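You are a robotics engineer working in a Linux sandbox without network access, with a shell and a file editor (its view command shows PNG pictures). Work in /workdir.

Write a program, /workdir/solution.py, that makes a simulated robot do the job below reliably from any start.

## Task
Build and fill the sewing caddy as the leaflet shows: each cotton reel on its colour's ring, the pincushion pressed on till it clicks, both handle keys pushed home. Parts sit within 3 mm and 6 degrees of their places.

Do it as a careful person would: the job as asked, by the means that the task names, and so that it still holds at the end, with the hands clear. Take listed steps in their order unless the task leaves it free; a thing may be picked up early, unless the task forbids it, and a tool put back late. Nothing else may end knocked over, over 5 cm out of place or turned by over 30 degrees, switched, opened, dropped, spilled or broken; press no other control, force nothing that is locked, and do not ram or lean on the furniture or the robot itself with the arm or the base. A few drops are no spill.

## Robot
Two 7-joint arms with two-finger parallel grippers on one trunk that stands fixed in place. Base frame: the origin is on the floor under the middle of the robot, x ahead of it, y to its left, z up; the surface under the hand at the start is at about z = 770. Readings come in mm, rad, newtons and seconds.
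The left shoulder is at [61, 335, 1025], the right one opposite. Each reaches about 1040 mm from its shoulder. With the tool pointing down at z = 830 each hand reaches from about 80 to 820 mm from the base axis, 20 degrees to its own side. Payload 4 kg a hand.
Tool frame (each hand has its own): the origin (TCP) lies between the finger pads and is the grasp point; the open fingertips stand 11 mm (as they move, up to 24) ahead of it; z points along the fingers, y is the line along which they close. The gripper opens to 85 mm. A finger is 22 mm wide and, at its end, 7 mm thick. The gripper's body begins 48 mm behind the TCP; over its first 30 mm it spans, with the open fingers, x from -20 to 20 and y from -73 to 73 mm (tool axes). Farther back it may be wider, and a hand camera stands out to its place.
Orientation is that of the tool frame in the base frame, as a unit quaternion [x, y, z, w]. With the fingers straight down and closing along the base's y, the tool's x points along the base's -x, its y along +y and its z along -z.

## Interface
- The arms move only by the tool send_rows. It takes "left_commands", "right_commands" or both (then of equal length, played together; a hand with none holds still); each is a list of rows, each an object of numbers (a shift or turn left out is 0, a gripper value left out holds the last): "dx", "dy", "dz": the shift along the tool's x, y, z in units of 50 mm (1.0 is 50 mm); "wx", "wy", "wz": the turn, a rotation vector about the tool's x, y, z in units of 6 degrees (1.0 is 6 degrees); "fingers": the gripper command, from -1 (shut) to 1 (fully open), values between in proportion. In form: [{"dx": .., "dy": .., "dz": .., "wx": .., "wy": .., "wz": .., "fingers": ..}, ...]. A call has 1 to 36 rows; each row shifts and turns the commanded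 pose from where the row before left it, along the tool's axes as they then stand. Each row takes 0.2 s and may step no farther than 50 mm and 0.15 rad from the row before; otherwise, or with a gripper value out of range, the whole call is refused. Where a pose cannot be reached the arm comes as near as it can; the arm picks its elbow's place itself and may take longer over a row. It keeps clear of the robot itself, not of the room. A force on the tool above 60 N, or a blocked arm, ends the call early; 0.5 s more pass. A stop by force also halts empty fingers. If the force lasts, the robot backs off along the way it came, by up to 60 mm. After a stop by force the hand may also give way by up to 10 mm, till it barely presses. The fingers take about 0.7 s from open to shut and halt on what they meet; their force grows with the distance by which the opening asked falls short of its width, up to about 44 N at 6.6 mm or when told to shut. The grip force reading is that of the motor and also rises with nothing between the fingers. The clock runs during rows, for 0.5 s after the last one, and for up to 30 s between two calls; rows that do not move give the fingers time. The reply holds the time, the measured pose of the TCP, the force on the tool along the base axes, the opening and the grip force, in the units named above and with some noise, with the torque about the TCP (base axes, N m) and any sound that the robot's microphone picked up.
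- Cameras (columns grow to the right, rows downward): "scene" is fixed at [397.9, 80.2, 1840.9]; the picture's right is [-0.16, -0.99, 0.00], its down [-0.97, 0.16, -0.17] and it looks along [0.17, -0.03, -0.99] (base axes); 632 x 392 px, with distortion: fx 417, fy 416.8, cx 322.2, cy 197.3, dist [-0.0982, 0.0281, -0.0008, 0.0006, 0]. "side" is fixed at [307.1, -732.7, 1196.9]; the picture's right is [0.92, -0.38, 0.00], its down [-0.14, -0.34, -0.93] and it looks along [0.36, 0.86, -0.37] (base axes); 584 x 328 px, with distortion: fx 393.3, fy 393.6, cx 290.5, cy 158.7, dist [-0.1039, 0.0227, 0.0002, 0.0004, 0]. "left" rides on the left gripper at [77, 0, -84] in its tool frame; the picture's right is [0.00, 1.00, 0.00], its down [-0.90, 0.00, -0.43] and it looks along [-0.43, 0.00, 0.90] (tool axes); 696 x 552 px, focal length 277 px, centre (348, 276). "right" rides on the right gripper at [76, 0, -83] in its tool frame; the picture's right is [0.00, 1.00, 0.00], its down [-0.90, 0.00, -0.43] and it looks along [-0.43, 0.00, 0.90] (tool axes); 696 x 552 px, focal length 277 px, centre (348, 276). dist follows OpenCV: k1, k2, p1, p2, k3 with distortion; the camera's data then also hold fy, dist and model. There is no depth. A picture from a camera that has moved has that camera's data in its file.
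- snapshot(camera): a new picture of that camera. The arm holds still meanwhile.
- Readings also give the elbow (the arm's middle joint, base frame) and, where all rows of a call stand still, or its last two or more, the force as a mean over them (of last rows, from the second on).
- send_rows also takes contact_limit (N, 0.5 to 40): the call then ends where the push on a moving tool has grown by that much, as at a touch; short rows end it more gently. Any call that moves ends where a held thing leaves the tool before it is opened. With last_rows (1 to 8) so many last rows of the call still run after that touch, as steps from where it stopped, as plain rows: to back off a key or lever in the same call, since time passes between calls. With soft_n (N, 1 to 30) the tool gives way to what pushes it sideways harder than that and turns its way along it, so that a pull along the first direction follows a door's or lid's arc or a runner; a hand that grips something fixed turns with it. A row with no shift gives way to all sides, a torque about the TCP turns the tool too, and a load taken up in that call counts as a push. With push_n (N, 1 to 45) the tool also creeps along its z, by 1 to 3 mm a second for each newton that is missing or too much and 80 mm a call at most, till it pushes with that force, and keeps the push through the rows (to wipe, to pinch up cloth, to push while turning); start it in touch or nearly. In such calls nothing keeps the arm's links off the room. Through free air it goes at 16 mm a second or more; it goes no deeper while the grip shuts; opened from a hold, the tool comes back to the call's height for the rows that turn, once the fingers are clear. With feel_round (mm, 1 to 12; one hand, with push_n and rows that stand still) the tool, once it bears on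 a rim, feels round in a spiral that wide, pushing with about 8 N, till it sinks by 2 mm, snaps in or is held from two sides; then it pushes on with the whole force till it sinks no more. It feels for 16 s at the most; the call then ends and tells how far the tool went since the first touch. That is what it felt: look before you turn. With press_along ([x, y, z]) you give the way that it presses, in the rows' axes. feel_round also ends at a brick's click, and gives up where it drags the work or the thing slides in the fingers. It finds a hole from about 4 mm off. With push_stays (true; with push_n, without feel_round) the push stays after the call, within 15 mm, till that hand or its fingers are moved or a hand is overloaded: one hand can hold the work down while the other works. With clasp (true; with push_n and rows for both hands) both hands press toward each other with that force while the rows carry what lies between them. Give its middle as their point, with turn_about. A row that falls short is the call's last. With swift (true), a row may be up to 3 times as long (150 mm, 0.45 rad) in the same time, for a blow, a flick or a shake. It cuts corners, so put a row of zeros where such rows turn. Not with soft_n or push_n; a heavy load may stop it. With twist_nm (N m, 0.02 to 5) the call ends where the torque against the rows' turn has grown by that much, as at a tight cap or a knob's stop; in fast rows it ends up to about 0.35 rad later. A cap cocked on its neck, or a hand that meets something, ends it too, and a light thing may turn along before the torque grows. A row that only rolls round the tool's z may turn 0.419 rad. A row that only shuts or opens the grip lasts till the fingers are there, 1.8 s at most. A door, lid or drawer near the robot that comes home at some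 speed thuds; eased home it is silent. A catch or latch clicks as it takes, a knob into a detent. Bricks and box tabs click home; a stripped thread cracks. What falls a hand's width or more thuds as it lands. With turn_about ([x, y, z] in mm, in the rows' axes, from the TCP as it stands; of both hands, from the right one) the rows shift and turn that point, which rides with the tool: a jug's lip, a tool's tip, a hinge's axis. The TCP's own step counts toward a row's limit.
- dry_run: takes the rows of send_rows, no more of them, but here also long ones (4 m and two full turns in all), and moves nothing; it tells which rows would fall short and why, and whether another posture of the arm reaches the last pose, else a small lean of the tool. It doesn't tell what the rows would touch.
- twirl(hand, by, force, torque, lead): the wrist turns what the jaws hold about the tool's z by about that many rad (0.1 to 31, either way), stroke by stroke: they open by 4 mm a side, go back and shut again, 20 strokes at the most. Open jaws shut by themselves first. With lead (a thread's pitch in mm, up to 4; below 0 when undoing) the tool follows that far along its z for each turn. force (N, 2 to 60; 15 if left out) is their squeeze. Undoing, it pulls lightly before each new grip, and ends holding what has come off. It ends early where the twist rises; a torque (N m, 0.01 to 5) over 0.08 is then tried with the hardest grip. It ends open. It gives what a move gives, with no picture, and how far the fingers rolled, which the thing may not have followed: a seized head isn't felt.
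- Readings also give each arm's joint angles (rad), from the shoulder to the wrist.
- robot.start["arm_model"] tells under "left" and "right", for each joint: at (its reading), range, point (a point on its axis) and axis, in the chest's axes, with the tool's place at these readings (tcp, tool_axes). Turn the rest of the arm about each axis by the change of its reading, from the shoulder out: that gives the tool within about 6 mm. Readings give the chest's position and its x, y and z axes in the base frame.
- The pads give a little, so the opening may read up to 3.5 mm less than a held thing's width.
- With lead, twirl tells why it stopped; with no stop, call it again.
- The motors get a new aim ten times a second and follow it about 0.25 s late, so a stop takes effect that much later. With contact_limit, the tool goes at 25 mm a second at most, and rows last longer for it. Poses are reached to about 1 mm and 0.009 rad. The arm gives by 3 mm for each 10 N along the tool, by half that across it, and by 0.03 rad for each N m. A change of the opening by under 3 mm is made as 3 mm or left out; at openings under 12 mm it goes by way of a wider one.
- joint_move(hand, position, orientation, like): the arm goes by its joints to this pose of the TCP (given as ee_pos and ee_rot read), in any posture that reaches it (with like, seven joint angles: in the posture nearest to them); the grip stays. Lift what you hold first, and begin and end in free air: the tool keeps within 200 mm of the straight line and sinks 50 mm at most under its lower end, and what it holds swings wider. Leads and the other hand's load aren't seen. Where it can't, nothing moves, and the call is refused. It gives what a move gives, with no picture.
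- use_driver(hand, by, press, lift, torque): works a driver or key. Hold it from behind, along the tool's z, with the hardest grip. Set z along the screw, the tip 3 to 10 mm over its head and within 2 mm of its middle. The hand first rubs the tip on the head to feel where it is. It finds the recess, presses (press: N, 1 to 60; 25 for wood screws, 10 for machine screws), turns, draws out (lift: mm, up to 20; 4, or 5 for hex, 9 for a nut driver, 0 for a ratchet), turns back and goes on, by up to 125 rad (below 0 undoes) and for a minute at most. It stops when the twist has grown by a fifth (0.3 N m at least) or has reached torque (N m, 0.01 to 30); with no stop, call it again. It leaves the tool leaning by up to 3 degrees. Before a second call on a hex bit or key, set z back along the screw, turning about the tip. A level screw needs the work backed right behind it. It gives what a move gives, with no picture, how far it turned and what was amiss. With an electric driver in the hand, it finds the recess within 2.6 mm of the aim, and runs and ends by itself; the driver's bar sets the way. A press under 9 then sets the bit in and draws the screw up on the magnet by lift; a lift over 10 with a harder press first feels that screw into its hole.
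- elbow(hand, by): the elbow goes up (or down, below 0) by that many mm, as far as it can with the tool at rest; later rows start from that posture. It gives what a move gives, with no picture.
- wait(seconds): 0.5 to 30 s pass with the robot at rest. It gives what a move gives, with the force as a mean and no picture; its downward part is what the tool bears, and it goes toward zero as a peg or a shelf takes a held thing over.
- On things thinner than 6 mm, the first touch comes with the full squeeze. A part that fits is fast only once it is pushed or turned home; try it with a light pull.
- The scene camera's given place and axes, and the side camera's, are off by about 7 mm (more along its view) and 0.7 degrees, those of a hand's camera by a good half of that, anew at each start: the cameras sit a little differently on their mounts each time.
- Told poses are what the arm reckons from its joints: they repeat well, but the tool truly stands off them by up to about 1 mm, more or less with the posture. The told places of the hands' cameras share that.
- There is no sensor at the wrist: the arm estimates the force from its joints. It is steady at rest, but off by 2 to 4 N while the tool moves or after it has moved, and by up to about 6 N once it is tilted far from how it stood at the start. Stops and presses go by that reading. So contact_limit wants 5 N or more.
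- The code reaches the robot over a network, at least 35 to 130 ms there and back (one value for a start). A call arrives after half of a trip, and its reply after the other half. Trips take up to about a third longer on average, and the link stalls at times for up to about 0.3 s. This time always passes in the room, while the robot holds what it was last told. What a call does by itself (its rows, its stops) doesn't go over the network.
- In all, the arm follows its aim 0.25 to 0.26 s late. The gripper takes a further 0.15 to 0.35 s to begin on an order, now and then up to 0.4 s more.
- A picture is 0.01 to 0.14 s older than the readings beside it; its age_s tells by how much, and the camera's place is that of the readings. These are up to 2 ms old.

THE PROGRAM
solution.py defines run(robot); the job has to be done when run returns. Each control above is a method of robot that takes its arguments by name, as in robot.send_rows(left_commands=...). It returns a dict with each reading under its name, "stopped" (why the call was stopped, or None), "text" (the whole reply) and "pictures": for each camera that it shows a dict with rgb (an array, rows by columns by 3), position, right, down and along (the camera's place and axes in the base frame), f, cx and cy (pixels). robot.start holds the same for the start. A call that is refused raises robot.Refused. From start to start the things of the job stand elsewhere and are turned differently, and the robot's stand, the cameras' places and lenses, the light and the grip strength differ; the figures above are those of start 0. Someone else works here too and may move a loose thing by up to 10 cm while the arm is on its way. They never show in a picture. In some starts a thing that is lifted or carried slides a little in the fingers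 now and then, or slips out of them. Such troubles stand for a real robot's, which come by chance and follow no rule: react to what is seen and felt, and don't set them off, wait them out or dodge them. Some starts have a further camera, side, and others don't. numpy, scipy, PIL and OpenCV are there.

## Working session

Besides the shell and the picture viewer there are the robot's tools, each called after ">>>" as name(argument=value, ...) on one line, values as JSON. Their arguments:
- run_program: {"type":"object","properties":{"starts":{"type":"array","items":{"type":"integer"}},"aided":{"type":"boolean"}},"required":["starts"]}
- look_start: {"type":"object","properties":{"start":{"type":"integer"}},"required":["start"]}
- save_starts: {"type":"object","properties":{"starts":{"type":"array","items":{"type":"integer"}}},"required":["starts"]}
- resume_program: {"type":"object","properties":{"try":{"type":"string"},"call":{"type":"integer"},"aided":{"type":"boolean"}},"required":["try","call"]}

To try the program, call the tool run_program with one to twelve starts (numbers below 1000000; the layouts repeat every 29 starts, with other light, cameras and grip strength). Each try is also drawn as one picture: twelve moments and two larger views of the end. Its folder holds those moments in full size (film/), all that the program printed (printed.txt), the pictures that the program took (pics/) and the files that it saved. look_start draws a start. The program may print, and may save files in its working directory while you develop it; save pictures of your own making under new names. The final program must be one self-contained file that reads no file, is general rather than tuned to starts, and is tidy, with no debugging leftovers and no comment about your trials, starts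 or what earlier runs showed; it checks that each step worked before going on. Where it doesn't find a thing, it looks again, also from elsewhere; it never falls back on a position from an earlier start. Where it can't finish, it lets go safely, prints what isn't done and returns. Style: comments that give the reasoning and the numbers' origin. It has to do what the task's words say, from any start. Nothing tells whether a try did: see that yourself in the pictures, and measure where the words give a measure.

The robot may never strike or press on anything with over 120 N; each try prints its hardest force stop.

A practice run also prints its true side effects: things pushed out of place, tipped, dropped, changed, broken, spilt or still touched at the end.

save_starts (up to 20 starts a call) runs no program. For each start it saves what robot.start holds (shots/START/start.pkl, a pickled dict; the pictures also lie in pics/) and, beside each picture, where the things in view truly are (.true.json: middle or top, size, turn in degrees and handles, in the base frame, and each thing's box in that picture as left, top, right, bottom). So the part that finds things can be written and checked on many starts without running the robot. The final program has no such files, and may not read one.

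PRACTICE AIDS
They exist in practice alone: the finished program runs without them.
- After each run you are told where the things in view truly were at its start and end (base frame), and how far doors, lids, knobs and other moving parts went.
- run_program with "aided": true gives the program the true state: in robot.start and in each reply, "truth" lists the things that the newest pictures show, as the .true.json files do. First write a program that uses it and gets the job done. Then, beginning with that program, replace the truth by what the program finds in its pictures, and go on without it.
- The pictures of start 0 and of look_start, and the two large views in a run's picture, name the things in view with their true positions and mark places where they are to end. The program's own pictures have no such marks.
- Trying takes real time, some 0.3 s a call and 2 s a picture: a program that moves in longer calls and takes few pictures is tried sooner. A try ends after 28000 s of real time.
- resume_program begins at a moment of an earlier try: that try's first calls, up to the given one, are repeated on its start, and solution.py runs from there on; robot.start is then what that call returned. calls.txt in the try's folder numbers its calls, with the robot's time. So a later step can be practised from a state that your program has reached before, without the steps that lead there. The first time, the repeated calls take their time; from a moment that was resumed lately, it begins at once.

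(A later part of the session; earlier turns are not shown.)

>>> run_program(starts=[80,81,82,83,84,85,86,87,88,89,90,91])

```text
start 80: the program ran to its end; ended at 904 s after 550 calls; force stops 0; side effects: none; picture: runs/019_start80/film.png
truly, at the start (base frame, mm): sewing caddy base middle [683.0, -11.0, 795.0], turned 157.0 degrees; caddy divider middle [705.0, 300.0, 802.0], turned -90.0 degrees; caddy upright middle [764.0, 354.0, 845.0], turned 168.0 degrees; handle key middle [617.0, 300.0, 803.0], turned 0.0 degrees; caddy divider middle [705.0, 240.0, 802.0], turned -90.0 degrees; caddy upright middle [795.0, 240.0, 851.0], turned -90.0 degrees; handle key middle [617.0, 240.0, 803.0], turned 0.0 degrees; caddy handle bar middle [710.0, 162.0, 812.0], turned 0.0 degrees; spool pin middle [762.0, -308.0, 817.0], turned -111.0 degrees; red cotton reel middle [658.0, -397.0, 820.0], turned -111.0 degrees; spool pin middle [747.0, -347.0, 817.0], turned -111.0 degrees; yellow cotton reel middle [641.0, -275.0, 820.0], turned -111.0 degrees; spool pin middle [732.0, -387.0, 817.0], turned -111.0 degrees; green cotton reel middle [590.0, -410.0, 820.0], turned -111.0 degrees; spool pin middle [717.0, -426.0, 817.0], turned -111.0 degrees; blue cotton reel middle [684.0, -330.0, 820.0], turned -111.0 degrees
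truly, at the end (base frame, mm): sewing caddy base middle [683.0, -11.0, 795.0], turned 157.0 degrees; caddy divider middle [731.0, 8.0, 805.0], turned 157.0 degrees; caddy upright middle [796.0, -58.0, 855.0], turned 157.0 degrees; handle key middle [793.0, -57.0, 919.0], turned -23.0 degrees; caddy divider middle [664.0, 37.0, 805.0], turned 157.0 degrees; caddy upright middle [571.0, 36.0, 855.0], turned 157.0 degrees; handle key middle [573.0, 36.0, 919.0], turned 157.0 degrees; caddy handle bar middle [683.0, -11.0, 906.0], turned -23.0 degrees; spool pin middle [577.0, -17.0, 824.0], turned -83.0 degrees; red cotton reel middle [753.0, -92.0, 832.0], turned -62.0 degrees; spool pin middle [622.0, -36.0, 825.0], turned -82.0 degrees; yellow cotton reel middle [710.0, -74.0, 832.0], turned -102.0 degrees; spool pin middle [665.0, -54.0, 824.0], turned -83.0 degrees; green cotton reel middle [666.0, -54.0, 832.0], turned -73.0 degrees; spool pin middle [709.0, -73.0, 824.0], turned -84.0 degrees; blue cotton reel middle [622.0, -35.0, 832.0], turned -82.0 degrees
The caddy is built and filled.

start 81: the program ran to its end; ended at 914 s after 532 calls; force stops 0; side effects: none; picture: runs/019_start81/film.png
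truly, at the start (base frame, mm): sewing caddy base middle [616.0, 30.0, 795.0], turned -152.0 degrees; caddy divider middle [670.0, 387.0, 802.0], turned -87.0 degrees; caddy upright middle [716.0, 452.0, 845.0], turned -95.0 degrees; handle key middle [582.0, 382.0, 803.0], turned 3.0 degrees; caddy divider middle [673.0, 327.0, 802.0], turned -87.0 degrees; caddy upright middle [763.0, 331.0, 851.0], turned -87.0 degrees; handle key middle [585.0, 323.0, 803.0], turned 3.0 degrees; caddy handle bar middle [682.0, 249.0, 812.0], turned 3.0 degrees; spool pin middle [702.0, -209.0, 817.0], turned -72.0 degrees; red cotton reel middle [676.0, -343.0, 820.0], turned -72.0 degrees; spool pin middle [714.0, -249.0, 817.0], turned -72.0 degrees; yellow cotton reel middle [586.0, -258.0, 820.0], turned -72.0 degrees; spool pin middle [727.0, -289.0, 817.0], turned -72.0 degrees; green cotton reel middle [630.0, -395.0, 820.0], turned -72.0 degrees; spool pin middle [740.0, -329.0, 817.0], turned -72.0 degrees; blue cotton reel middle [654.0, -274.0, 820.0], turned -72.0 degrees
truly, at the end (base frame, mm): sewing caddy base middle [616.0, 30.0, 795.0], turned -152.0 degrees; caddy divider middle [631.0, 79.0, 805.0], turned -152.0 degrees; caddy upright middle [724.0, 87.0, 855.0], turned -152.0 degrees; handle key middle [720.0, 86.0, 919.0], turned 28.0 degrees; caddy divider middle [567.0, 45.0, 805.0], turned -152.0 degrees; caddy upright middle [508.0, -27.0, 855.0], turned -152.0 degrees; handle key middle [510.0, -27.0, 919.0], turned -152.0 degrees; caddy handle bar middle [615.0, 30.0, 906.0], turned 28.0 degrees; spool pin middle [553.0, -56.0, 824.0], turned -52.0 degrees; red cotton reel middle [723.0, 34.0, 832.0], turned -81.0 degrees; spool pin middle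 [595.0, -34.0, 824.0], turned -51.0 degrees; yellow cotton reel middle [680.0, 12.0, 832.0], turned -22.0 degrees; spool pin middle [638.0, -11.0, 825.0], turned -52.0 degrees; green cotton reel middle [639.0, -11.0, 832.0], turned -44.0 degrees; spool pin middle [680.0, 11.0, 824.0], turned -42.0 degrees; blue cotton reel middle [596.0, -33.0, 832.0], turned -42.0 degrees
The caddy is built and filled.

start 82: the program ran to its end; ended at 873 s after 537 calls; force stops 0; side effects: none; picture: runs/019_start82/film.png
truly, at the start (base frame, mm): sewing caddy base middle [560.0, -2.0, 795.0], turned 6.0 degrees; caddy divider middle [676.0, 432.0, 802.0], turned -95.0 degrees; caddy upright middle [766.0, 425.0, 851.0], turned -95.0 degrees; handle key middle [589.0, 439.0, 803.0], turned -5.0 degrees; caddy divider middle [671.0, 373.0, 802.0], turned -95.0 degrees; caddy upright middle [761.0, 365.0, 851.0], turned -95.0 degrees; handle key middle [584.0, 380.0, 803.0], turned -5.0 degrees; caddy handle bar middle [670.0, 294.0, 812.0], turned -5.0 degrees; spool pin middle [667.0, -183.0, 817.0], turned -80.0 degrees; red cotton reel middle [624.0, -312.0, 820.0], turned -80.0 degrees; spool pin middle [674.0, -224.0, 817.0], turned -80.0 degrees; yellow cotton reel middle [546.0, -216.0, 820.0], turned -80.0 degrees; spool pin middle [682.0, -266.0, 817.0], turned -80.0 degrees; green cotton reel middle [571.0, -358.0, 820.0], turned -80.0 degrees; spool pin middle [689.0, -307.0, 817.0], turned -80.0 degrees; blue cotton reel middle [611.0, -241.0, 820.0], turned -80.0 degrees
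truly, at the end (base frame, mm): sewing caddy base middle [560.0, -2.0, 795.0], turned 7.0 degrees; caddy divider middle [529.0, -42.0, 805.0], turned -174.0 degrees; caddy upright middle [439.0, -16.0, 855.0], turned -173.0 degrees; handle key middle [441.0, -16.0, 919.0], turned -173.0 degrees; caddy divider middle [600.0, -34.0, 805.0], turned -173.0 degrees; caddy upright middle [682.0, 12.0, 855.0], turned -173.0 degrees; handle key middle [678.0, 11.0, 919.0], turned 7.0 degrees; caddy handle bar middle [560.0, -2.0, 906.0], turned 7.0 degrees; spool pin middle [650.0, 55.0, 825.0], turned -54.0 degrees; red cotton reel middle [458.0, 34.0, 832.0], turned -33.0 degrees; spool pin middle [603.0, 51.0, 824.0], turned -54.0 degrees; yellow cotton reel middle [508.0, 41.0, 832.0], turned -54.0 degrees; spool pin middle [556.0, 45.0, 825.0], turned -55.0 degrees; green cotton reel middle [556.0, 46.0, 832.0], turned -43.0 degrees; spool pin middle [507.0, 40.0, 824.0], turned -42.0 degrees; blue cotton reel middle [602.0, 51.0, 832.0], turned -53.0 degrees
Trouble: the upright missed its seat
The caddy is built and filled.

start 83: the program ran to its end; ended at 874 s after 542 calls; force stops 0; side effects: none; picture: runs/019_start83/film.png
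truly, at the start (base frame, mm): sewing caddy base middle [646.0, 66.0, 795.0], turned 103.0 degrees; caddy divider middle [640.0, 435.0, 802.0], turned -106.0 degrees; caddy upright middle [727.0, 411.0, 851.0], turned -106.0 degrees; handle key middle [555.0, 459.0, 803.0], turned -16.0 degrees; caddy divider middle [624.0, 377.0, 802.0], turned -106.0 degrees; caddy upright middle [711.0, 353.0, 851.0], turned -106.0 degrees; handle key middle [539.0, 401.0, 803.0], turned -16.0 degrees; caddy handle bar middle [608.0, 301.0, 812.0], turned -16.0 degrees; spool pin middle [690.0, -178.0, 817.0], turned -85.0 degrees; red cotton reel middle [636.0, -303.0, 820.0], turned -85.0 degrees; spool pin middle [694.0, -219.0, 817.0], turned -85.0 degrees; yellow cotton reel middle [567.0, -201.0, 820.0], turned -85.0 degrees; spool pin middle [698.0, -261.0, 817.0], turned -85.0 degrees; green cotton reel middle [580.0, -345.0, 820.0], turned -85.0 degrees; spool pin middle [702.0, -303.0, 817.0], turned -85.0 degrees; blue cotton reel middle [630.0, -232.0, 820.0], turned -85.0 degrees
truly, at the end (base frame, mm): sewing caddy base middle [647.0, 66.0, 795.0], turned 102.0 degrees; caddy divider middle [691.0, 38.0, 805.0], turned -78.0 degrees; caddy upright middle [673.0, -53.0, 855.0], turned -78.0 degrees; handle key middle [673.0, -51.0, 919.0], turned -77.0 degrees; caddy divider middle [675.0, 109.0, 805.0], turned -77.0 degrees; caddy upright middle [621.0, 185.0, 855.0], turned -77.0 degrees; handle key middle [621.0, 183.0, 919.0], turned 103.0 degrees; caddy handle bar middle [647.0, 66.0, 906.0], turned -78.0 degrees; spool pin middle [580.0, 150.0, 824.0], turned -58.0 degrees; red cotton reel middle [622.0, -38.0, 832.0], turned -58.0 degrees; spool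 pin middle [591.0, 103.0, 824.0], turned -47.0 degrees; yellow cotton reel middle [612.0, 9.0, 832.0], turned -48.0 degrees; spool pin middle [601.0, 56.0, 825.0], turned -55.0 degrees; green cotton reel middle [601.0, 57.0, 832.0], turned -26.0 degrees; spool pin middle [611.0, 9.0, 824.0], turned -58.0 degrees; blue cotton reel middle [590.0, 102.0, 832.0], turned -37.0 degrees
The caddy is built and filled.

start 84: the program ran to its end; ended at 956 s after 559 calls; force stops 0; side effects: none; picture: runs/019_start84/film.png
truly, at the start (base frame, mm): sewing caddy base middle [618.0, 147.0, 795.0], turned 173.0 degrees; caddy divider middle [724.0, 433.0, 802.0], turned -91.0 degrees; caddy upright middle [730.0, 494.0, 845.0], turned -56.0 degrees; handle key middle [636.0, 434.0, 803.0], turned -1.0 degrees; caddy divider middle [723.0, 373.0, 802.0], turned -91.0 degrees; caddy upright middle [813.0, 372.0, 851.0], turned -91.0 degrees; handle key middle [635.0, 374.0, 803.0], turned -1.0 degrees; caddy handle bar middle [727.0, 295.0, 812.0], turned -1.0 degrees; spool pin middle [690.0, -128.0, 817.0], turned -96.0 degrees; red cotton reel middle [613.0, -240.0, 820.0], turned -96.0 degrees; spool pin middle [686.0, -170.0, 817.0], turned -96.0 degrees; yellow cotton reel middle [565.0, -126.0, 820.0], turned -96.0 degrees; spool pin middle [681.0, -211.0, 817.0], turned -96.0 degrees; green cotton reel middle [549.0, -269.0, 820.0], turned -96.0 degrees; spool pin middle [677.0, -253.0, 817.0], turned -96.0 degrees; blue cotton reel middle [620.0, -168.0, 820.0], turned -96.0 degrees
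truly, at the end (base frame, mm): sewing caddy base middle [618.0, 147.0, 795.0], turned 173.0 degrees; caddy divider middle [658.0, 179.0, 805.0], turned 172.0 degrees; caddy upright middle [739.0, 132.0, 855.0], turned -7.0 degrees; handle key middle [736.0, 132.0, 919.0], turned -8.0 degrees; caddy divider middle [587.0, 188.0, 805.0], turned 172.0 degrees; caddy upright middle [497.0, 163.0, 855.0], turned 172.0 degrees; handle key middle [499.0, 162.0, 919.0], turned 172.0 degrees; caddy handle bar middle [617.0, 147.0, 906.0], turned -8.0 degrees; spool pin middle [517.0, 113.0, 824.0], turned 98.0 degrees; red cotton reel middle [708.0, 89.0, 832.0], turned -116.0 degrees; spool pin middle [564.0, 107.0, 824.0], turned -65.0 degrees; yellow cotton reel middle [659.0, 94.0, 832.0], turned -68.0 degrees; spool pin middle [613.0, 101.0, 825.0], turned -63.0 degrees; green cotton reel middle [613.0, 101.0, 832.0], turned -99.0 degrees; spool pin middle [659.0, 94.0, 824.0], turned -58.0 degrees; blue cotton reel middle [565.0, 107.0, 832.0], turned -66.0 degrees
Trouble: the pin slipped out of the right hand
The caddy is built and filled.

start 85: the program ran to its end; ended at 951 s after 543 calls; force stops 0; side effects: none; picture: runs/019_start85/film.png
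truly, at the start (base frame, mm): sewing caddy base middle [629.0, 1.0, 795.0], turned -138.0 degrees; caddy divider middle [719.0, 397.0, 802.0], turned -95.0 degrees; caddy upright middle [808.0, 390.0, 851.0], turned -95.0 degrees; handle key middle [631.0, 404.0, 803.0], turned -5.0 degrees; caddy divider middle [714.0, 337.0, 802.0], turned -95.0 degrees; caddy upright middle [804.0, 330.0, 851.0], turned -95.0 degrees; handle key middle [626.0, 344.0, 803.0], turned -5.0 degrees; caddy handle bar middle [713.0, 259.0, 812.0], turned -5.0 degrees; spool pin middle [714.0, -203.0, 817.0], turned -75.0 degrees; red cotton reel middle [681.0, -336.0, 820.0], turned -75.0 degrees; spool pin middle [724.0, -244.0, 817.0], turned -75.0 degrees; yellow cotton reel middle [596.0, -247.0, 820.0], turned -75.0 degrees; spool pin middle [735.0, -285.0, 817.0], turned -75.0 degrees; green cotton reel middle [632.0, -386.0, 820.0], turned -75.0 degrees; spool pin middle [746.0, -325.0, 817.0], turned -75.0 degrees; blue cotton reel middle [663.0, -266.0, 820.0], turned -75.0 degrees
truly, at the end (base frame, mm): sewing caddy base middle [629.0, 1.0, 795.0], turned -138.0 degrees; caddy divider middle [631.0, 53.0, 805.0], turned -138.0 degrees; caddy upright middle [719.0, 83.0, 855.0], turned -138.0 degrees; handle key middle [717.0, 81.0, 919.0], turned 42.0 degrees; caddy divider middle [578.0, 4.0, 805.0], turned -138.0 degrees; caddy upright middle [539.0, -81.0, 855.0], turned -138.0 degrees; handle key middle [540.0, -79.0, 919.0], turned -138.0 degrees; caddy handle bar middle [629.0, 1.0, 906.0], turned 42.0 degrees; spool pin middle [589.0, -98.0, 825.0], turned -68.0 degrees; red cotton reel middle [732.0, 31.0, 832.0], turned -5.0 degrees; spool pin middle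 [625.0, -66.0, 824.0], turned -57.0 degrees; yellow cotton reel middle [696.0, -2.0, 832.0], turned -99.0 degrees; spool pin middle [661.0, -33.0, 825.0], turned -57.0 degrees; green cotton reel middle [661.0, -32.0, 832.0], turned -48.0 degrees; spool pin middle [696.0, -2.0, 824.0], turned -57.0 degrees; blue cotton reel middle [624.0, -66.0, 832.0], turned -56.0 degrees
The caddy is built and filled.

start 86: the program ran to its end; ended at 837 s after 527 calls; force stops 0; side effects: none; picture: runs/019_start86/film.png
truly, at the start (base frame, mm): sewing caddy base middle [559.0, 32.0, 795.0], turned -135.0 degrees; caddy divider middle [648.0, 387.0, 802.0], turned -88.0 degrees; caddy upright middle [622.0, 479.0, 845.0], turned 114.0 degrees; handle key middle [560.0, 383.0, 803.0], turned 2.0 degrees; caddy divider middle [651.0, 327.0, 802.0], turned -88.0 degrees; caddy upright middle [740.0, 331.0, 851.0], turned -88.0 degrees; handle key middle [563.0, 323.0, 803.0], turned 2.0 degrees; caddy handle bar middle [659.0, 250.0, 812.0], turned 2.0 degrees; spool pin middle [658.0, -188.0, 817.0], turned -79.0 degrees; red cotton reel middle [617.0, -318.0, 820.0], turned -79.0 degrees; spool pin middle [666.0, -229.0, 817.0], turned -79.0 degrees; yellow cotton reel middle [537.0, -224.0, 820.0], turned -79.0 degrees; spool pin middle [674.0, -271.0, 817.0], turned -79.0 degrees; green cotton reel middle [565.0, -365.0, 820.0], turned -79.0 degrees; spool pin middle [682.0, -312.0, 817.0], turned -79.0 degrees; blue cotton reel middle [603.0, -248.0, 820.0], turned -79.0 degrees
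truly, at the end (base frame, mm): sewing caddy base middle [559.0, 32.0, 795.0], turned -135.0 degrees; caddy divider middle [558.0, 83.0, 805.0], turned -135.0 degrees; caddy upright middle [645.0, 118.0, 855.0], turned 45.0 degrees; handle key middle [642.0, 115.0, 919.0], turned 45.0 degrees; caddy divider middle [507.0, 32.0, 805.0], turned -135.0 degrees; caddy upright middle [472.0, -55.0, 855.0], turned -135.0 degrees; handle key middle [474.0, -54.0, 919.0], turned -135.0 degrees; caddy handle bar middle [558.0, 31.0, 906.0], turned 45.0 degrees; spool pin middle [524.0, -69.0, 824.0], turned -65.0 degrees; red cotton reel middle [661.0, 67.0, 832.0], turned -19.0 degrees; spool pin middle [558.0, -36.0, 824.0], turned -55.0 degrees; yellow cotton reel middle [625.0, 32.0, 832.0], turned -56.0 degrees; spool pin middle [592.0, -1.0, 824.0], turned -65.0 degrees; green cotton reel middle [592.0, -2.0, 832.0], turned -35.0 degrees; spool pin middle [626.0, 32.0, 824.0], turned -45.0 degrees; blue cotton reel middle [559.0, -35.0, 832.0], turned -55.0 degrees
The caddy is built and filled.

start 87: the program ran to its end; ended at 819 s after 515 calls; force stops 0; side effects: none; picture: runs/019_start87/film.png
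truly, at the start (base frame, mm): sewing caddy base middle [562.0, 27.0, 795.0], turned 170.0 degrees; caddy divider middle [635.0, 439.0, 802.0], turned -93.0 degrees; caddy upright middle [695.0, 504.0, 845.0], turned -114.0 degrees; handle key middle [547.0, 443.0, 803.0], turned -3.0 degrees; caddy divider middle [632.0, 379.0, 802.0], turned -93.0 degrees; caddy upright middle [722.0, 375.0, 851.0], turned -93.0 degrees; handle key middle [544.0, 383.0, 803.0], turned -3.0 degrees; caddy handle bar middle [634.0, 301.0, 812.0], turned -3.0 degrees; spool pin middle [653.0, -148.0, 817.0], turned -79.0 degrees; red cotton reel middle [612.0, -278.0, 820.0], turned -79.0 degrees; spool pin middle [661.0, -189.0, 817.0], turned -79.0 degrees; yellow cotton reel middle [533.0, -183.0, 820.0], turned -79.0 degrees; spool pin middle [669.0, -231.0, 817.0], turned -79.0 degrees; green cotton reel middle [560.0, -325.0, 820.0], turned -79.0 degrees; spool pin middle [677.0, -272.0, 817.0], turned -79.0 degrees; blue cotton reel middle [598.0, -207.0, 820.0], turned -79.0 degrees
truly, at the end (base frame, mm): sewing caddy base middle [562.0, 27.0, 795.0], turned 170.0 degrees; caddy divider middle [604.0, 56.0, 805.0], turned 170.0 degrees; caddy upright middle [682.0, 6.0, 855.0], turned 170.0 degrees; handle key middle [680.0, 6.0, 919.0], turned -10.0 degrees; caddy divider middle [534.0, 70.0, 805.0], turned 170.0 degrees; caddy upright middle [442.0, 49.0, 855.0], turned 170.0 degrees; handle key middle [444.0, 48.0, 919.0], turned 170.0 degrees; caddy handle bar middle [563.0, 28.0, 906.0], turned -10.0 degrees; spool pin middle [460.0, -2.0, 824.0], turned -61.0 degrees; red cotton reel middle [649.0, -36.0, 832.0], turned -49.0 degrees; spool pin middle [507.0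, -11.0, 824.0], turned -51.0 degrees; yellow cotton reel middle [600.0, -27.0, 832.0], turned -72.0 degrees; spool pin middle [554.0, -19.0, 824.0], turned -60.0 degrees; green cotton reel middle [554.0, -18.0, 832.0], turned -50.0 degrees; spool pin middle [601.0, -28.0, 824.0], turned -50.0 degrees; blue cotton reel middle [507.0, -11.0, 832.0], turned -51.0 degrees
The caddy is built and filled.

start 88: the program ran to its end; ended at 882 s after 520 calls; force stops 0; side effects: none; picture: runs/019_start88/film.png
truly, at the start (base frame, mm): sewing caddy base middle [546.0, 133.0, 795.0], turned 13.0 degrees; caddy divider middle [630.0, 453.0, 802.0], turned -88.0 degrees; caddy upright middle [688.0, 502.0, 845.0], turned 144.0 degrees; handle key middle [542.0, 449.0, 803.0], turned 2.0 degrees; caddy divider middle [632.0, 393.0, 802.0], turned -88.0 degrees; caddy upright middle [722.0, 396.0, 851.0], turned -88.0 degrees; handle key middle [544.0, 389.0, 803.0], turned 2.0 degrees; caddy handle bar middle [640.0, 315.0, 812.0], turned 2.0 degrees; spool pin middle [702.0, -155.0, 817.0], turned -74.0 degrees; red cotton reel middle [673.0, -288.0, 820.0], turned -74.0 degrees; spool pin middle [714.0, -195.0, 817.0], turned -74.0 degrees; yellow cotton reel middle [585.0, -202.0, 820.0], turned -74.0 degrees; spool pin middle [726.0, -235.0, 817.0], turned -74.0 degrees; green cotton reel middle [626.0, -340.0, 820.0], turned -74.0 degrees; spool pin middle [737.0, -276.0, 817.0], turned -74.0 degrees; blue cotton reel middle [653.0, -219.0, 820.0], turned -74.0 degrees
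truly, at the end (base frame, mm): sewing caddy base middle [546.0, 133.0, 795.0], turned 13.0 degrees; caddy divider middle [518.0, 90.0, 805.0], turned -167.0 degrees; caddy upright middle [427.0, 106.0, 855.0], turned 13.0 degrees; handle key middle [429.0, 107.0, 919.0], turned -167.0 degrees; caddy divider middle [588.0, 106.0, 805.0], turned -167.0 degrees; caddy upright middle [665.0, 160.0, 855.0], turned -167.0 degrees; handle key middle [661.0, 159.0, 919.0], turned 13.0 degrees; caddy handle bar middle [545.0, 133.0, 906.0], turned 13.0 degrees; spool pin middle [629.0, 200.0, 824.0], turned -66.0 degrees; red cotton reel middle [441.0, 159.0, 832.0], turned -27.0 degrees; spool pin middle [581.0, 190.0, 825.0], turned -47.0 degrees; yellow cotton reel middle [489.0, 169.0, 832.0], turned -37.0 degrees; spool pin middle [535.0, 179.0, 824.0], turned -37.0 degrees; green cotton reel middle [536.0, 179.0, 832.0], turned -28.0 degrees; spool pin middle [488.0, 168.0, 824.0], turned -26.0 degrees; blue cotton reel middle [581.0, 190.0, 832.0], turned -18.0 degrees
The caddy is built and filled.

start 89: the program ran to its end; ended at 917 s after 546 calls; force stops 0; side effects: none; picture: runs/019_start89/film.png
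truly, at the start (base frame, mm): sewing caddy base middle [663.0, 27.0, 795.0], turned -24.0 degrees; caddy divider middle [746.0, 346.0, 802.0], turned -92.0 degrees; caddy upright middle [735.0, 416.0, 845.0], turned 64.0 degrees; handle key middle [658.0, 348.0, 803.0], turned -2.0 degrees; caddy divider middle [745.0, 286.0, 802.0], turned -92.0 degrees; caddy upright middle [834.0, 283.0, 851.0], turned -92.0 degrees; handle key middle [657.0, 288.0, 803.0], turned -2.0 degrees; caddy handle bar middle [747.0, 208.0, 812.0], turned -2.0 degrees; spool pin middle [795.0, -253.0, 817.0], turned -107.0 degrees; red cotton reel middle [698.0, -349.0, 820.0], turned -107.0 degrees; spool pin middle [783.0, -293.0, 817.0], turned -107.0 degrees; yellow cotton reel middle [672.0, -228.0, 820.0], turned -107.0 degrees; spool pin middle [771.0, -333.0, 817.0], turned -107.0 degrees; green cotton reel middle [630.0, -366.0, 820.0], turned -107.0 degrees; spool pin middle [759.0, -373.0, 817.0], turned -107.0 degrees; blue cotton reel middle [719.0, -280.0, 820.0], turned -107.0 degrees
truly, at the end (base frame, mm): sewing caddy base middle [663.0, 27.0, 795.0], turned -24.0 degrees; caddy divider middle [616.0, 9.0, 805.0], turned 156.0 degrees; caddy upright middle [551.0, 77.0, 855.0], turned -24.0 degrees; handle key middle [553.0, 76.0, 920.0], turned 156.0 degrees; caddy divider middle [681.0, -21.0, 805.0], turned -24.0 degrees; caddy upright middle [774.0, -23.0, 855.0], turned 156.0 degrees; handle key middle [771.0, -22.0, 919.0], turned -24.0 degrees; caddy handle bar middle [663.0, 27.0, 906.0], turned -24.0 degrees; spool pin middle [770.0, 31.0, 824.0], turned -64.0 degrees; red cotton reel middle [594.0, 110.0, 832.0], turned -74.0 degrees; spool pin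 middle [726.0, 50.0, 824.0], turned -83.0 degrees; yellow cotton reel middle [639.0, 90.0, 832.0], turned -95.0 degrees; spool pin middle [682.0, 70.0, 825.0], turned -71.0 degrees; green cotton reel middle [681.0, 71.0, 832.0], turned -36.0 degrees; spool pin middle [639.0, 90.0, 824.0], turned -65.0 degrees; blue cotton reel middle [726.0, 50.0, 832.0], turned -117.0 degrees
The caddy is built and filled.

start 90: the program ran to its end; ended at 1135 s after 621 calls; force stops 0; side effects: none; picture: runs/019_start90/film.png
truly, at the start (base frame, mm): sewing caddy base middle [630.0, 5.0, 795.0], turned -35.0 degrees; caddy divider middle [628.0, 392.0, 802.0], turned -94.0 degrees; caddy upright middle [678.0, 453.0, 845.0], turned -53.0 degrees; handle key middle [540.0, 398.0, 803.0], turned -4.0 degrees; caddy divider middle [624.0, 332.0, 802.0], turned -94.0 degrees; caddy upright middle [714.0, 326.0, 851.0], turned -94.0 degrees; handle key middle [536.0, 338.0, 803.0], turned -4.0 degrees; caddy handle bar middle [624.0, 254.0, 812.0], turned -4.0 degrees; spool pin middle [699.0, -198.0, 817.0], turned -91.0 degrees; red cotton reel middle [632.0, -317.0, 820.0], turned -91.0 degrees; spool pin middle [698.0, -240.0, 817.0], turned -91.0 degrees; yellow cotton reel middle [574.0, -208.0, 820.0], turned -91.0 degrees; spool pin middle [698.0, -282.0, 817.0], turned -91.0 degrees; green cotton reel middle [572.0, -352.0, 820.0], turned -91.0 degrees; spool pin middle [697.0, -324.0, 817.0], turned -91.0 degrees; blue cotton reel middle [633.0, -245.0, 820.0], turned -91.0 degrees
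truly, at the end (base frame, mm): sewing caddy base middle [630.0, 5.0, 795.0], turned -35.0 degrees; caddy divider middle [580.0, -5.0, 805.0], turned -35.0 degrees; caddy upright middle [530.0, 75.0, 855.0], turned -35.0 degrees; handle key middle [532.0, 73.0, 919.0], turned 145.0 degrees; caddy divider middle [639.0, -46.0, 805.0], turned -35.0 degrees; caddy upright middle [730.0, -65.0, 855.0], turned 145.0 degrees; handle key middle [727.0, -63.0, 919.0], turned -35.0 degrees; caddy handle bar middle [630.0, 5.0, 906.0], turned -35.0 degrees; spool pin middle [736.0, -11.0, 824.0], turned -78.0 degrees; red cotton reel middle [578.0, 100.0, 832.0], turned -65.0 degrees; spool pin middle [696.0, 16.0, 824.0], turned -76.0 degrees; yellow cotton reel middle [616.0, 71.0, 832.0], turned -57.0 degrees; spool pin middle [657.0, 43.0, 824.0], turned -54.0 degrees; green cotton reel middle [657.0, 44.0, 832.0], turned -36.0 degrees; spool pin middle [617.0, 71.0, 825.0], turned -55.0 degrees; blue cotton reel middle [696.0, 16.0, 832.0], turned -46.0 degrees
Trouble: the ribbon spool isn't where it was
Trouble: the pincushion slipped out of the left hand
Trouble: the pincushion isn't where it was
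Trouble: the handle bar slipped out of the left hand
The caddy is built and filled.

start 91: the program ran to its end; ended at 835 s after 514 calls; force stops 0; side effects: none; picture: runs/019_start91/film.png
truly, at the start (base frame, mm): sewing caddy base middle [650.0, 26.0, 795.0], turned 41.0 degrees; caddy divider middle [679.0, 389.0, 802.0], turned -89.0 degrees; caddy upright middle [716.0, 454.0, 845.0], turned 140.0 degrees; handle key middle [591.0, 387.0, 803.0], turned 1.0 degrees; caddy divider middle [681.0, 329.0, 802.0], turned -89.0 degrees; caddy upright middle [771.0, 331.0, 851.0], turned -89.0 degrees; handle key middle [593.0, 327.0, 803.0], turned 1.0 degrees; caddy handle bar middle [688.0, 251.0, 812.0], turned 1.0 degrees; spool pin middle [711.0, -180.0, 817.0], turned -73.0 degrees; red cotton reel middle [684.0, -314.0, 820.0], turned -73.0 degrees; spool pin middle [723.0, -220.0, 817.0], turned -73.0 degrees; yellow cotton reel middle [595.0, -228.0, 820.0], turned -73.0 degrees; spool pin middle [735.0, -260.0, 817.0], turned -73.0 degrees; green cotton reel middle [637.0, -366.0, 820.0], turned -73.0 degrees; spool pin middle [747.0, -300.0, 817.0], turned -73.0 degrees; blue cotton reel middle [662.0, -245.0, 820.0], turned -73.0 degrees
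truly, at the end (base frame, mm): sewing caddy base middle [650.0, 26.0, 795.0], turned 41.0 degrees; caddy divider middle [647.0, -25.0, 805.0], turned -139.0 degrees; caddy upright middle [558.0, -54.0, 855.0], turned 41.0 degrees; handle key middle [560.0, -52.0, 919.0], turned -139.0 degrees; caddy divider middle [701.0, 22.0, 805.0], turned -139.0 degrees; caddy upright middle [743.0, 106.0, 855.0], turned -139.0 degrees; handle key middle [741.0, 104.0, 919.0], turned 41.0 degrees; caddy handle bar middle [651.0, 26.0, 906.0], turned 41.0 degrees; spool pin middle [693.0, 125.0, 825.0], turned -72.0 degrees; red cotton reel middle [548.0, 0.0, 832.0], turned -40.0 degrees; spool pin middle [656.0, 93.0, 824.0], turned -48.0 degrees; yellow cotton reel middle [585.0, 31.0, 832.0], turned -49.0 degrees; spool pin middle [620.0, 61.0, 824.0], turned -49.0 degrees; green cotton reel middle [619.0, 62.0, 832.0], turned -40.0 degrees; spool pin middle [584.0, 30.0, 825.0], turned -48.0 degrees; blue cotton reel middle [657.0, 93.0, 832.0], turned -30.0 degrees
The caddy is built and filled.
```

```bash
cd /workdir; ls runs/019_start90 | grep -v pkl; ls runs/019_start90/film; for d in runs/019_*; do echo $(basename $d) $(grep -c "heard: snap" $d/log.txt) $(grep -h "^FINAL\|^RESULT" $d/log.txt | tr '\n' ' ') $(grep -h "^PINCH" $d/log.txt | cut -d' ' -f2 | tr '\n' ' '); done; grep -h "^CHECK \(thimble\|ribbon\|pincushion\)" runs/019_*/log.txt | cut -c1-120 | head -40
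```

```text
calls.txt
film
film.png
log.txt
pics
printed.txt
solution.py
00_0s.png
01_27s.png
02_71s.png
03_100s.png
04_172s.png
05_219s.png
06_340s.png
07_457s.png
08_637s.png
09_791s.png
10_1063s.png
11_1135s.png
019_start80 1 RESULT [] 27.6 28.0
019_start81 1 FINAL pin 0.36/50 RESULT [] 27.9 27.6
019_start82 1 FINAL pin 0.39/52 FINAL pin 0.40/52 RESULT [] 28.1 28.1
019_start83 1 RESULT [] 27.6 27.6
019_start84 1 RESULT [] 27.7 28.1
019_start85 1 RESULT [] 27.5 27.5
019_start86 1 FINAL pin 0.34/48 RESULT [] 27.8 27.8
019_start87 1 RESULT [] 27.6 28.1
019_start88 1 RESULT [] 28.0 28.0
019_start89 1 RESULT [] 27.7 27.7
019_start90 1 RESULT [] 27.5 27.9
019_start91 1 RESULT [] 27.7 27.7
CHECK ribbon spool [0.57/58, 0.74/75] (0.55 -0.00 -0.26 | -0.01 0.14 0.47)
CHECK thimble [0.72/28, 0.62/43] (-0.48 -0.65 0.29 | -0.00 -0.29 0.40)
CHECK ribbon spool [0.73/69, 0.75/77] (-0.47 -0.13 0.03 | -0.00 -0.46 0.30)
CHECK thimble [0.73/32, 0.61/44] (-1.65 0.09 0.16 | -0.00 -0.70 0.26)
CHECK ribbon spool [0.53/65, 0.74/85] (0.29 0.01 0.36 | -0.00 0.52 -0.35)
CHECK thimble [0.86/32, 0.66/44] (-0.80 -0.34 0.92 | 0.00 0.32 -0.14)
CHECK ribbon spool [0.58/68, 0.95/50] (0.21 -0.55 -0.19 | 0.00 -0.16 -0.23)
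CHECK thimble [0.76/24, 0.76/28] (-0.22 0.44 0.76 | -0.00 0.07 -0.25)
CHECK ribbon spool [0.60/49, 0.77/59] (0.53 -0.51 -0.73 | -0.00 0.16 0.43)
CHECK thimble [0.92/30, 0.74/42] (0.22 -0.40 0.43 | 0.00 -0.43 -0.07)
CHECK ribbon spool [0.54/54, 0.74/64] (-0.29 -0.19 -0.36 | -0.00 -0.37 0.18)
CHECK thimble [0.60/26, 0.76/44] (-0.31 0.07 0.01 | 0.00 -0.38 -0.02)
CHECK ribbon spool [0.69/67, 0.64/87] (0.19 0.12 0.17 | -0.00 0.75 -0.28)
CHECK thimble [0.50/28, 0.68/44] (0.63 0.31 -0.01 | -0.00 -0.07 -0.22)
CHECK ribbon spool [0.49/64, 0.67/81] (-0.50 0.33 -0.27 | -0.00 0.15 0.10)
CHECK thimble [0.67/39, 0.62/42] (0.52 0.01 0.68 | -0.00 -0.01 -0.28)
CHECK ribbon spool [0.70/74, 0.76/68] (-0.04 -0.48 -0.17 | -0.00 0.42 -0.09)
CHECK thimble [0.73/43, 0.60/44] (0.34 0.14 0.85 | -0.00 0.38 -0.39)
CHECK ribbon spool [0.77/39, 0.82/61] (-0.55 0.18 -0.38 | -0.00 0.06 -0.10)
CHECK thimble [0.62/28, 0.70/42] (0.98 1.44 0.68 | -0.00 0.27 -0.65)
CHECK ribbon spool [0.64/45, 0.72/69] (-0.27 0.57 -0.37 | -0.00 0.06 -0.18)
CHECK thimble [0.84/31, 0.73/44] (-0.09 -0.35 0.65 | -0.00 0.10 -0.32)
CHECK pincushion [0.58/69, 0.55/70] (-0.18 0.45 0.87 | -0.00 0.00 -0.44)
CHECK ribbon spool [0.63/59, 0.79/70] (-0.39 0.08 -0.35 | -0.00 -0.29 -0.19)
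CHECK thimble [0.73/28, 0.74/44] (0.58 0.19 -0.00 | 0.00 0.43 -0.08)
```

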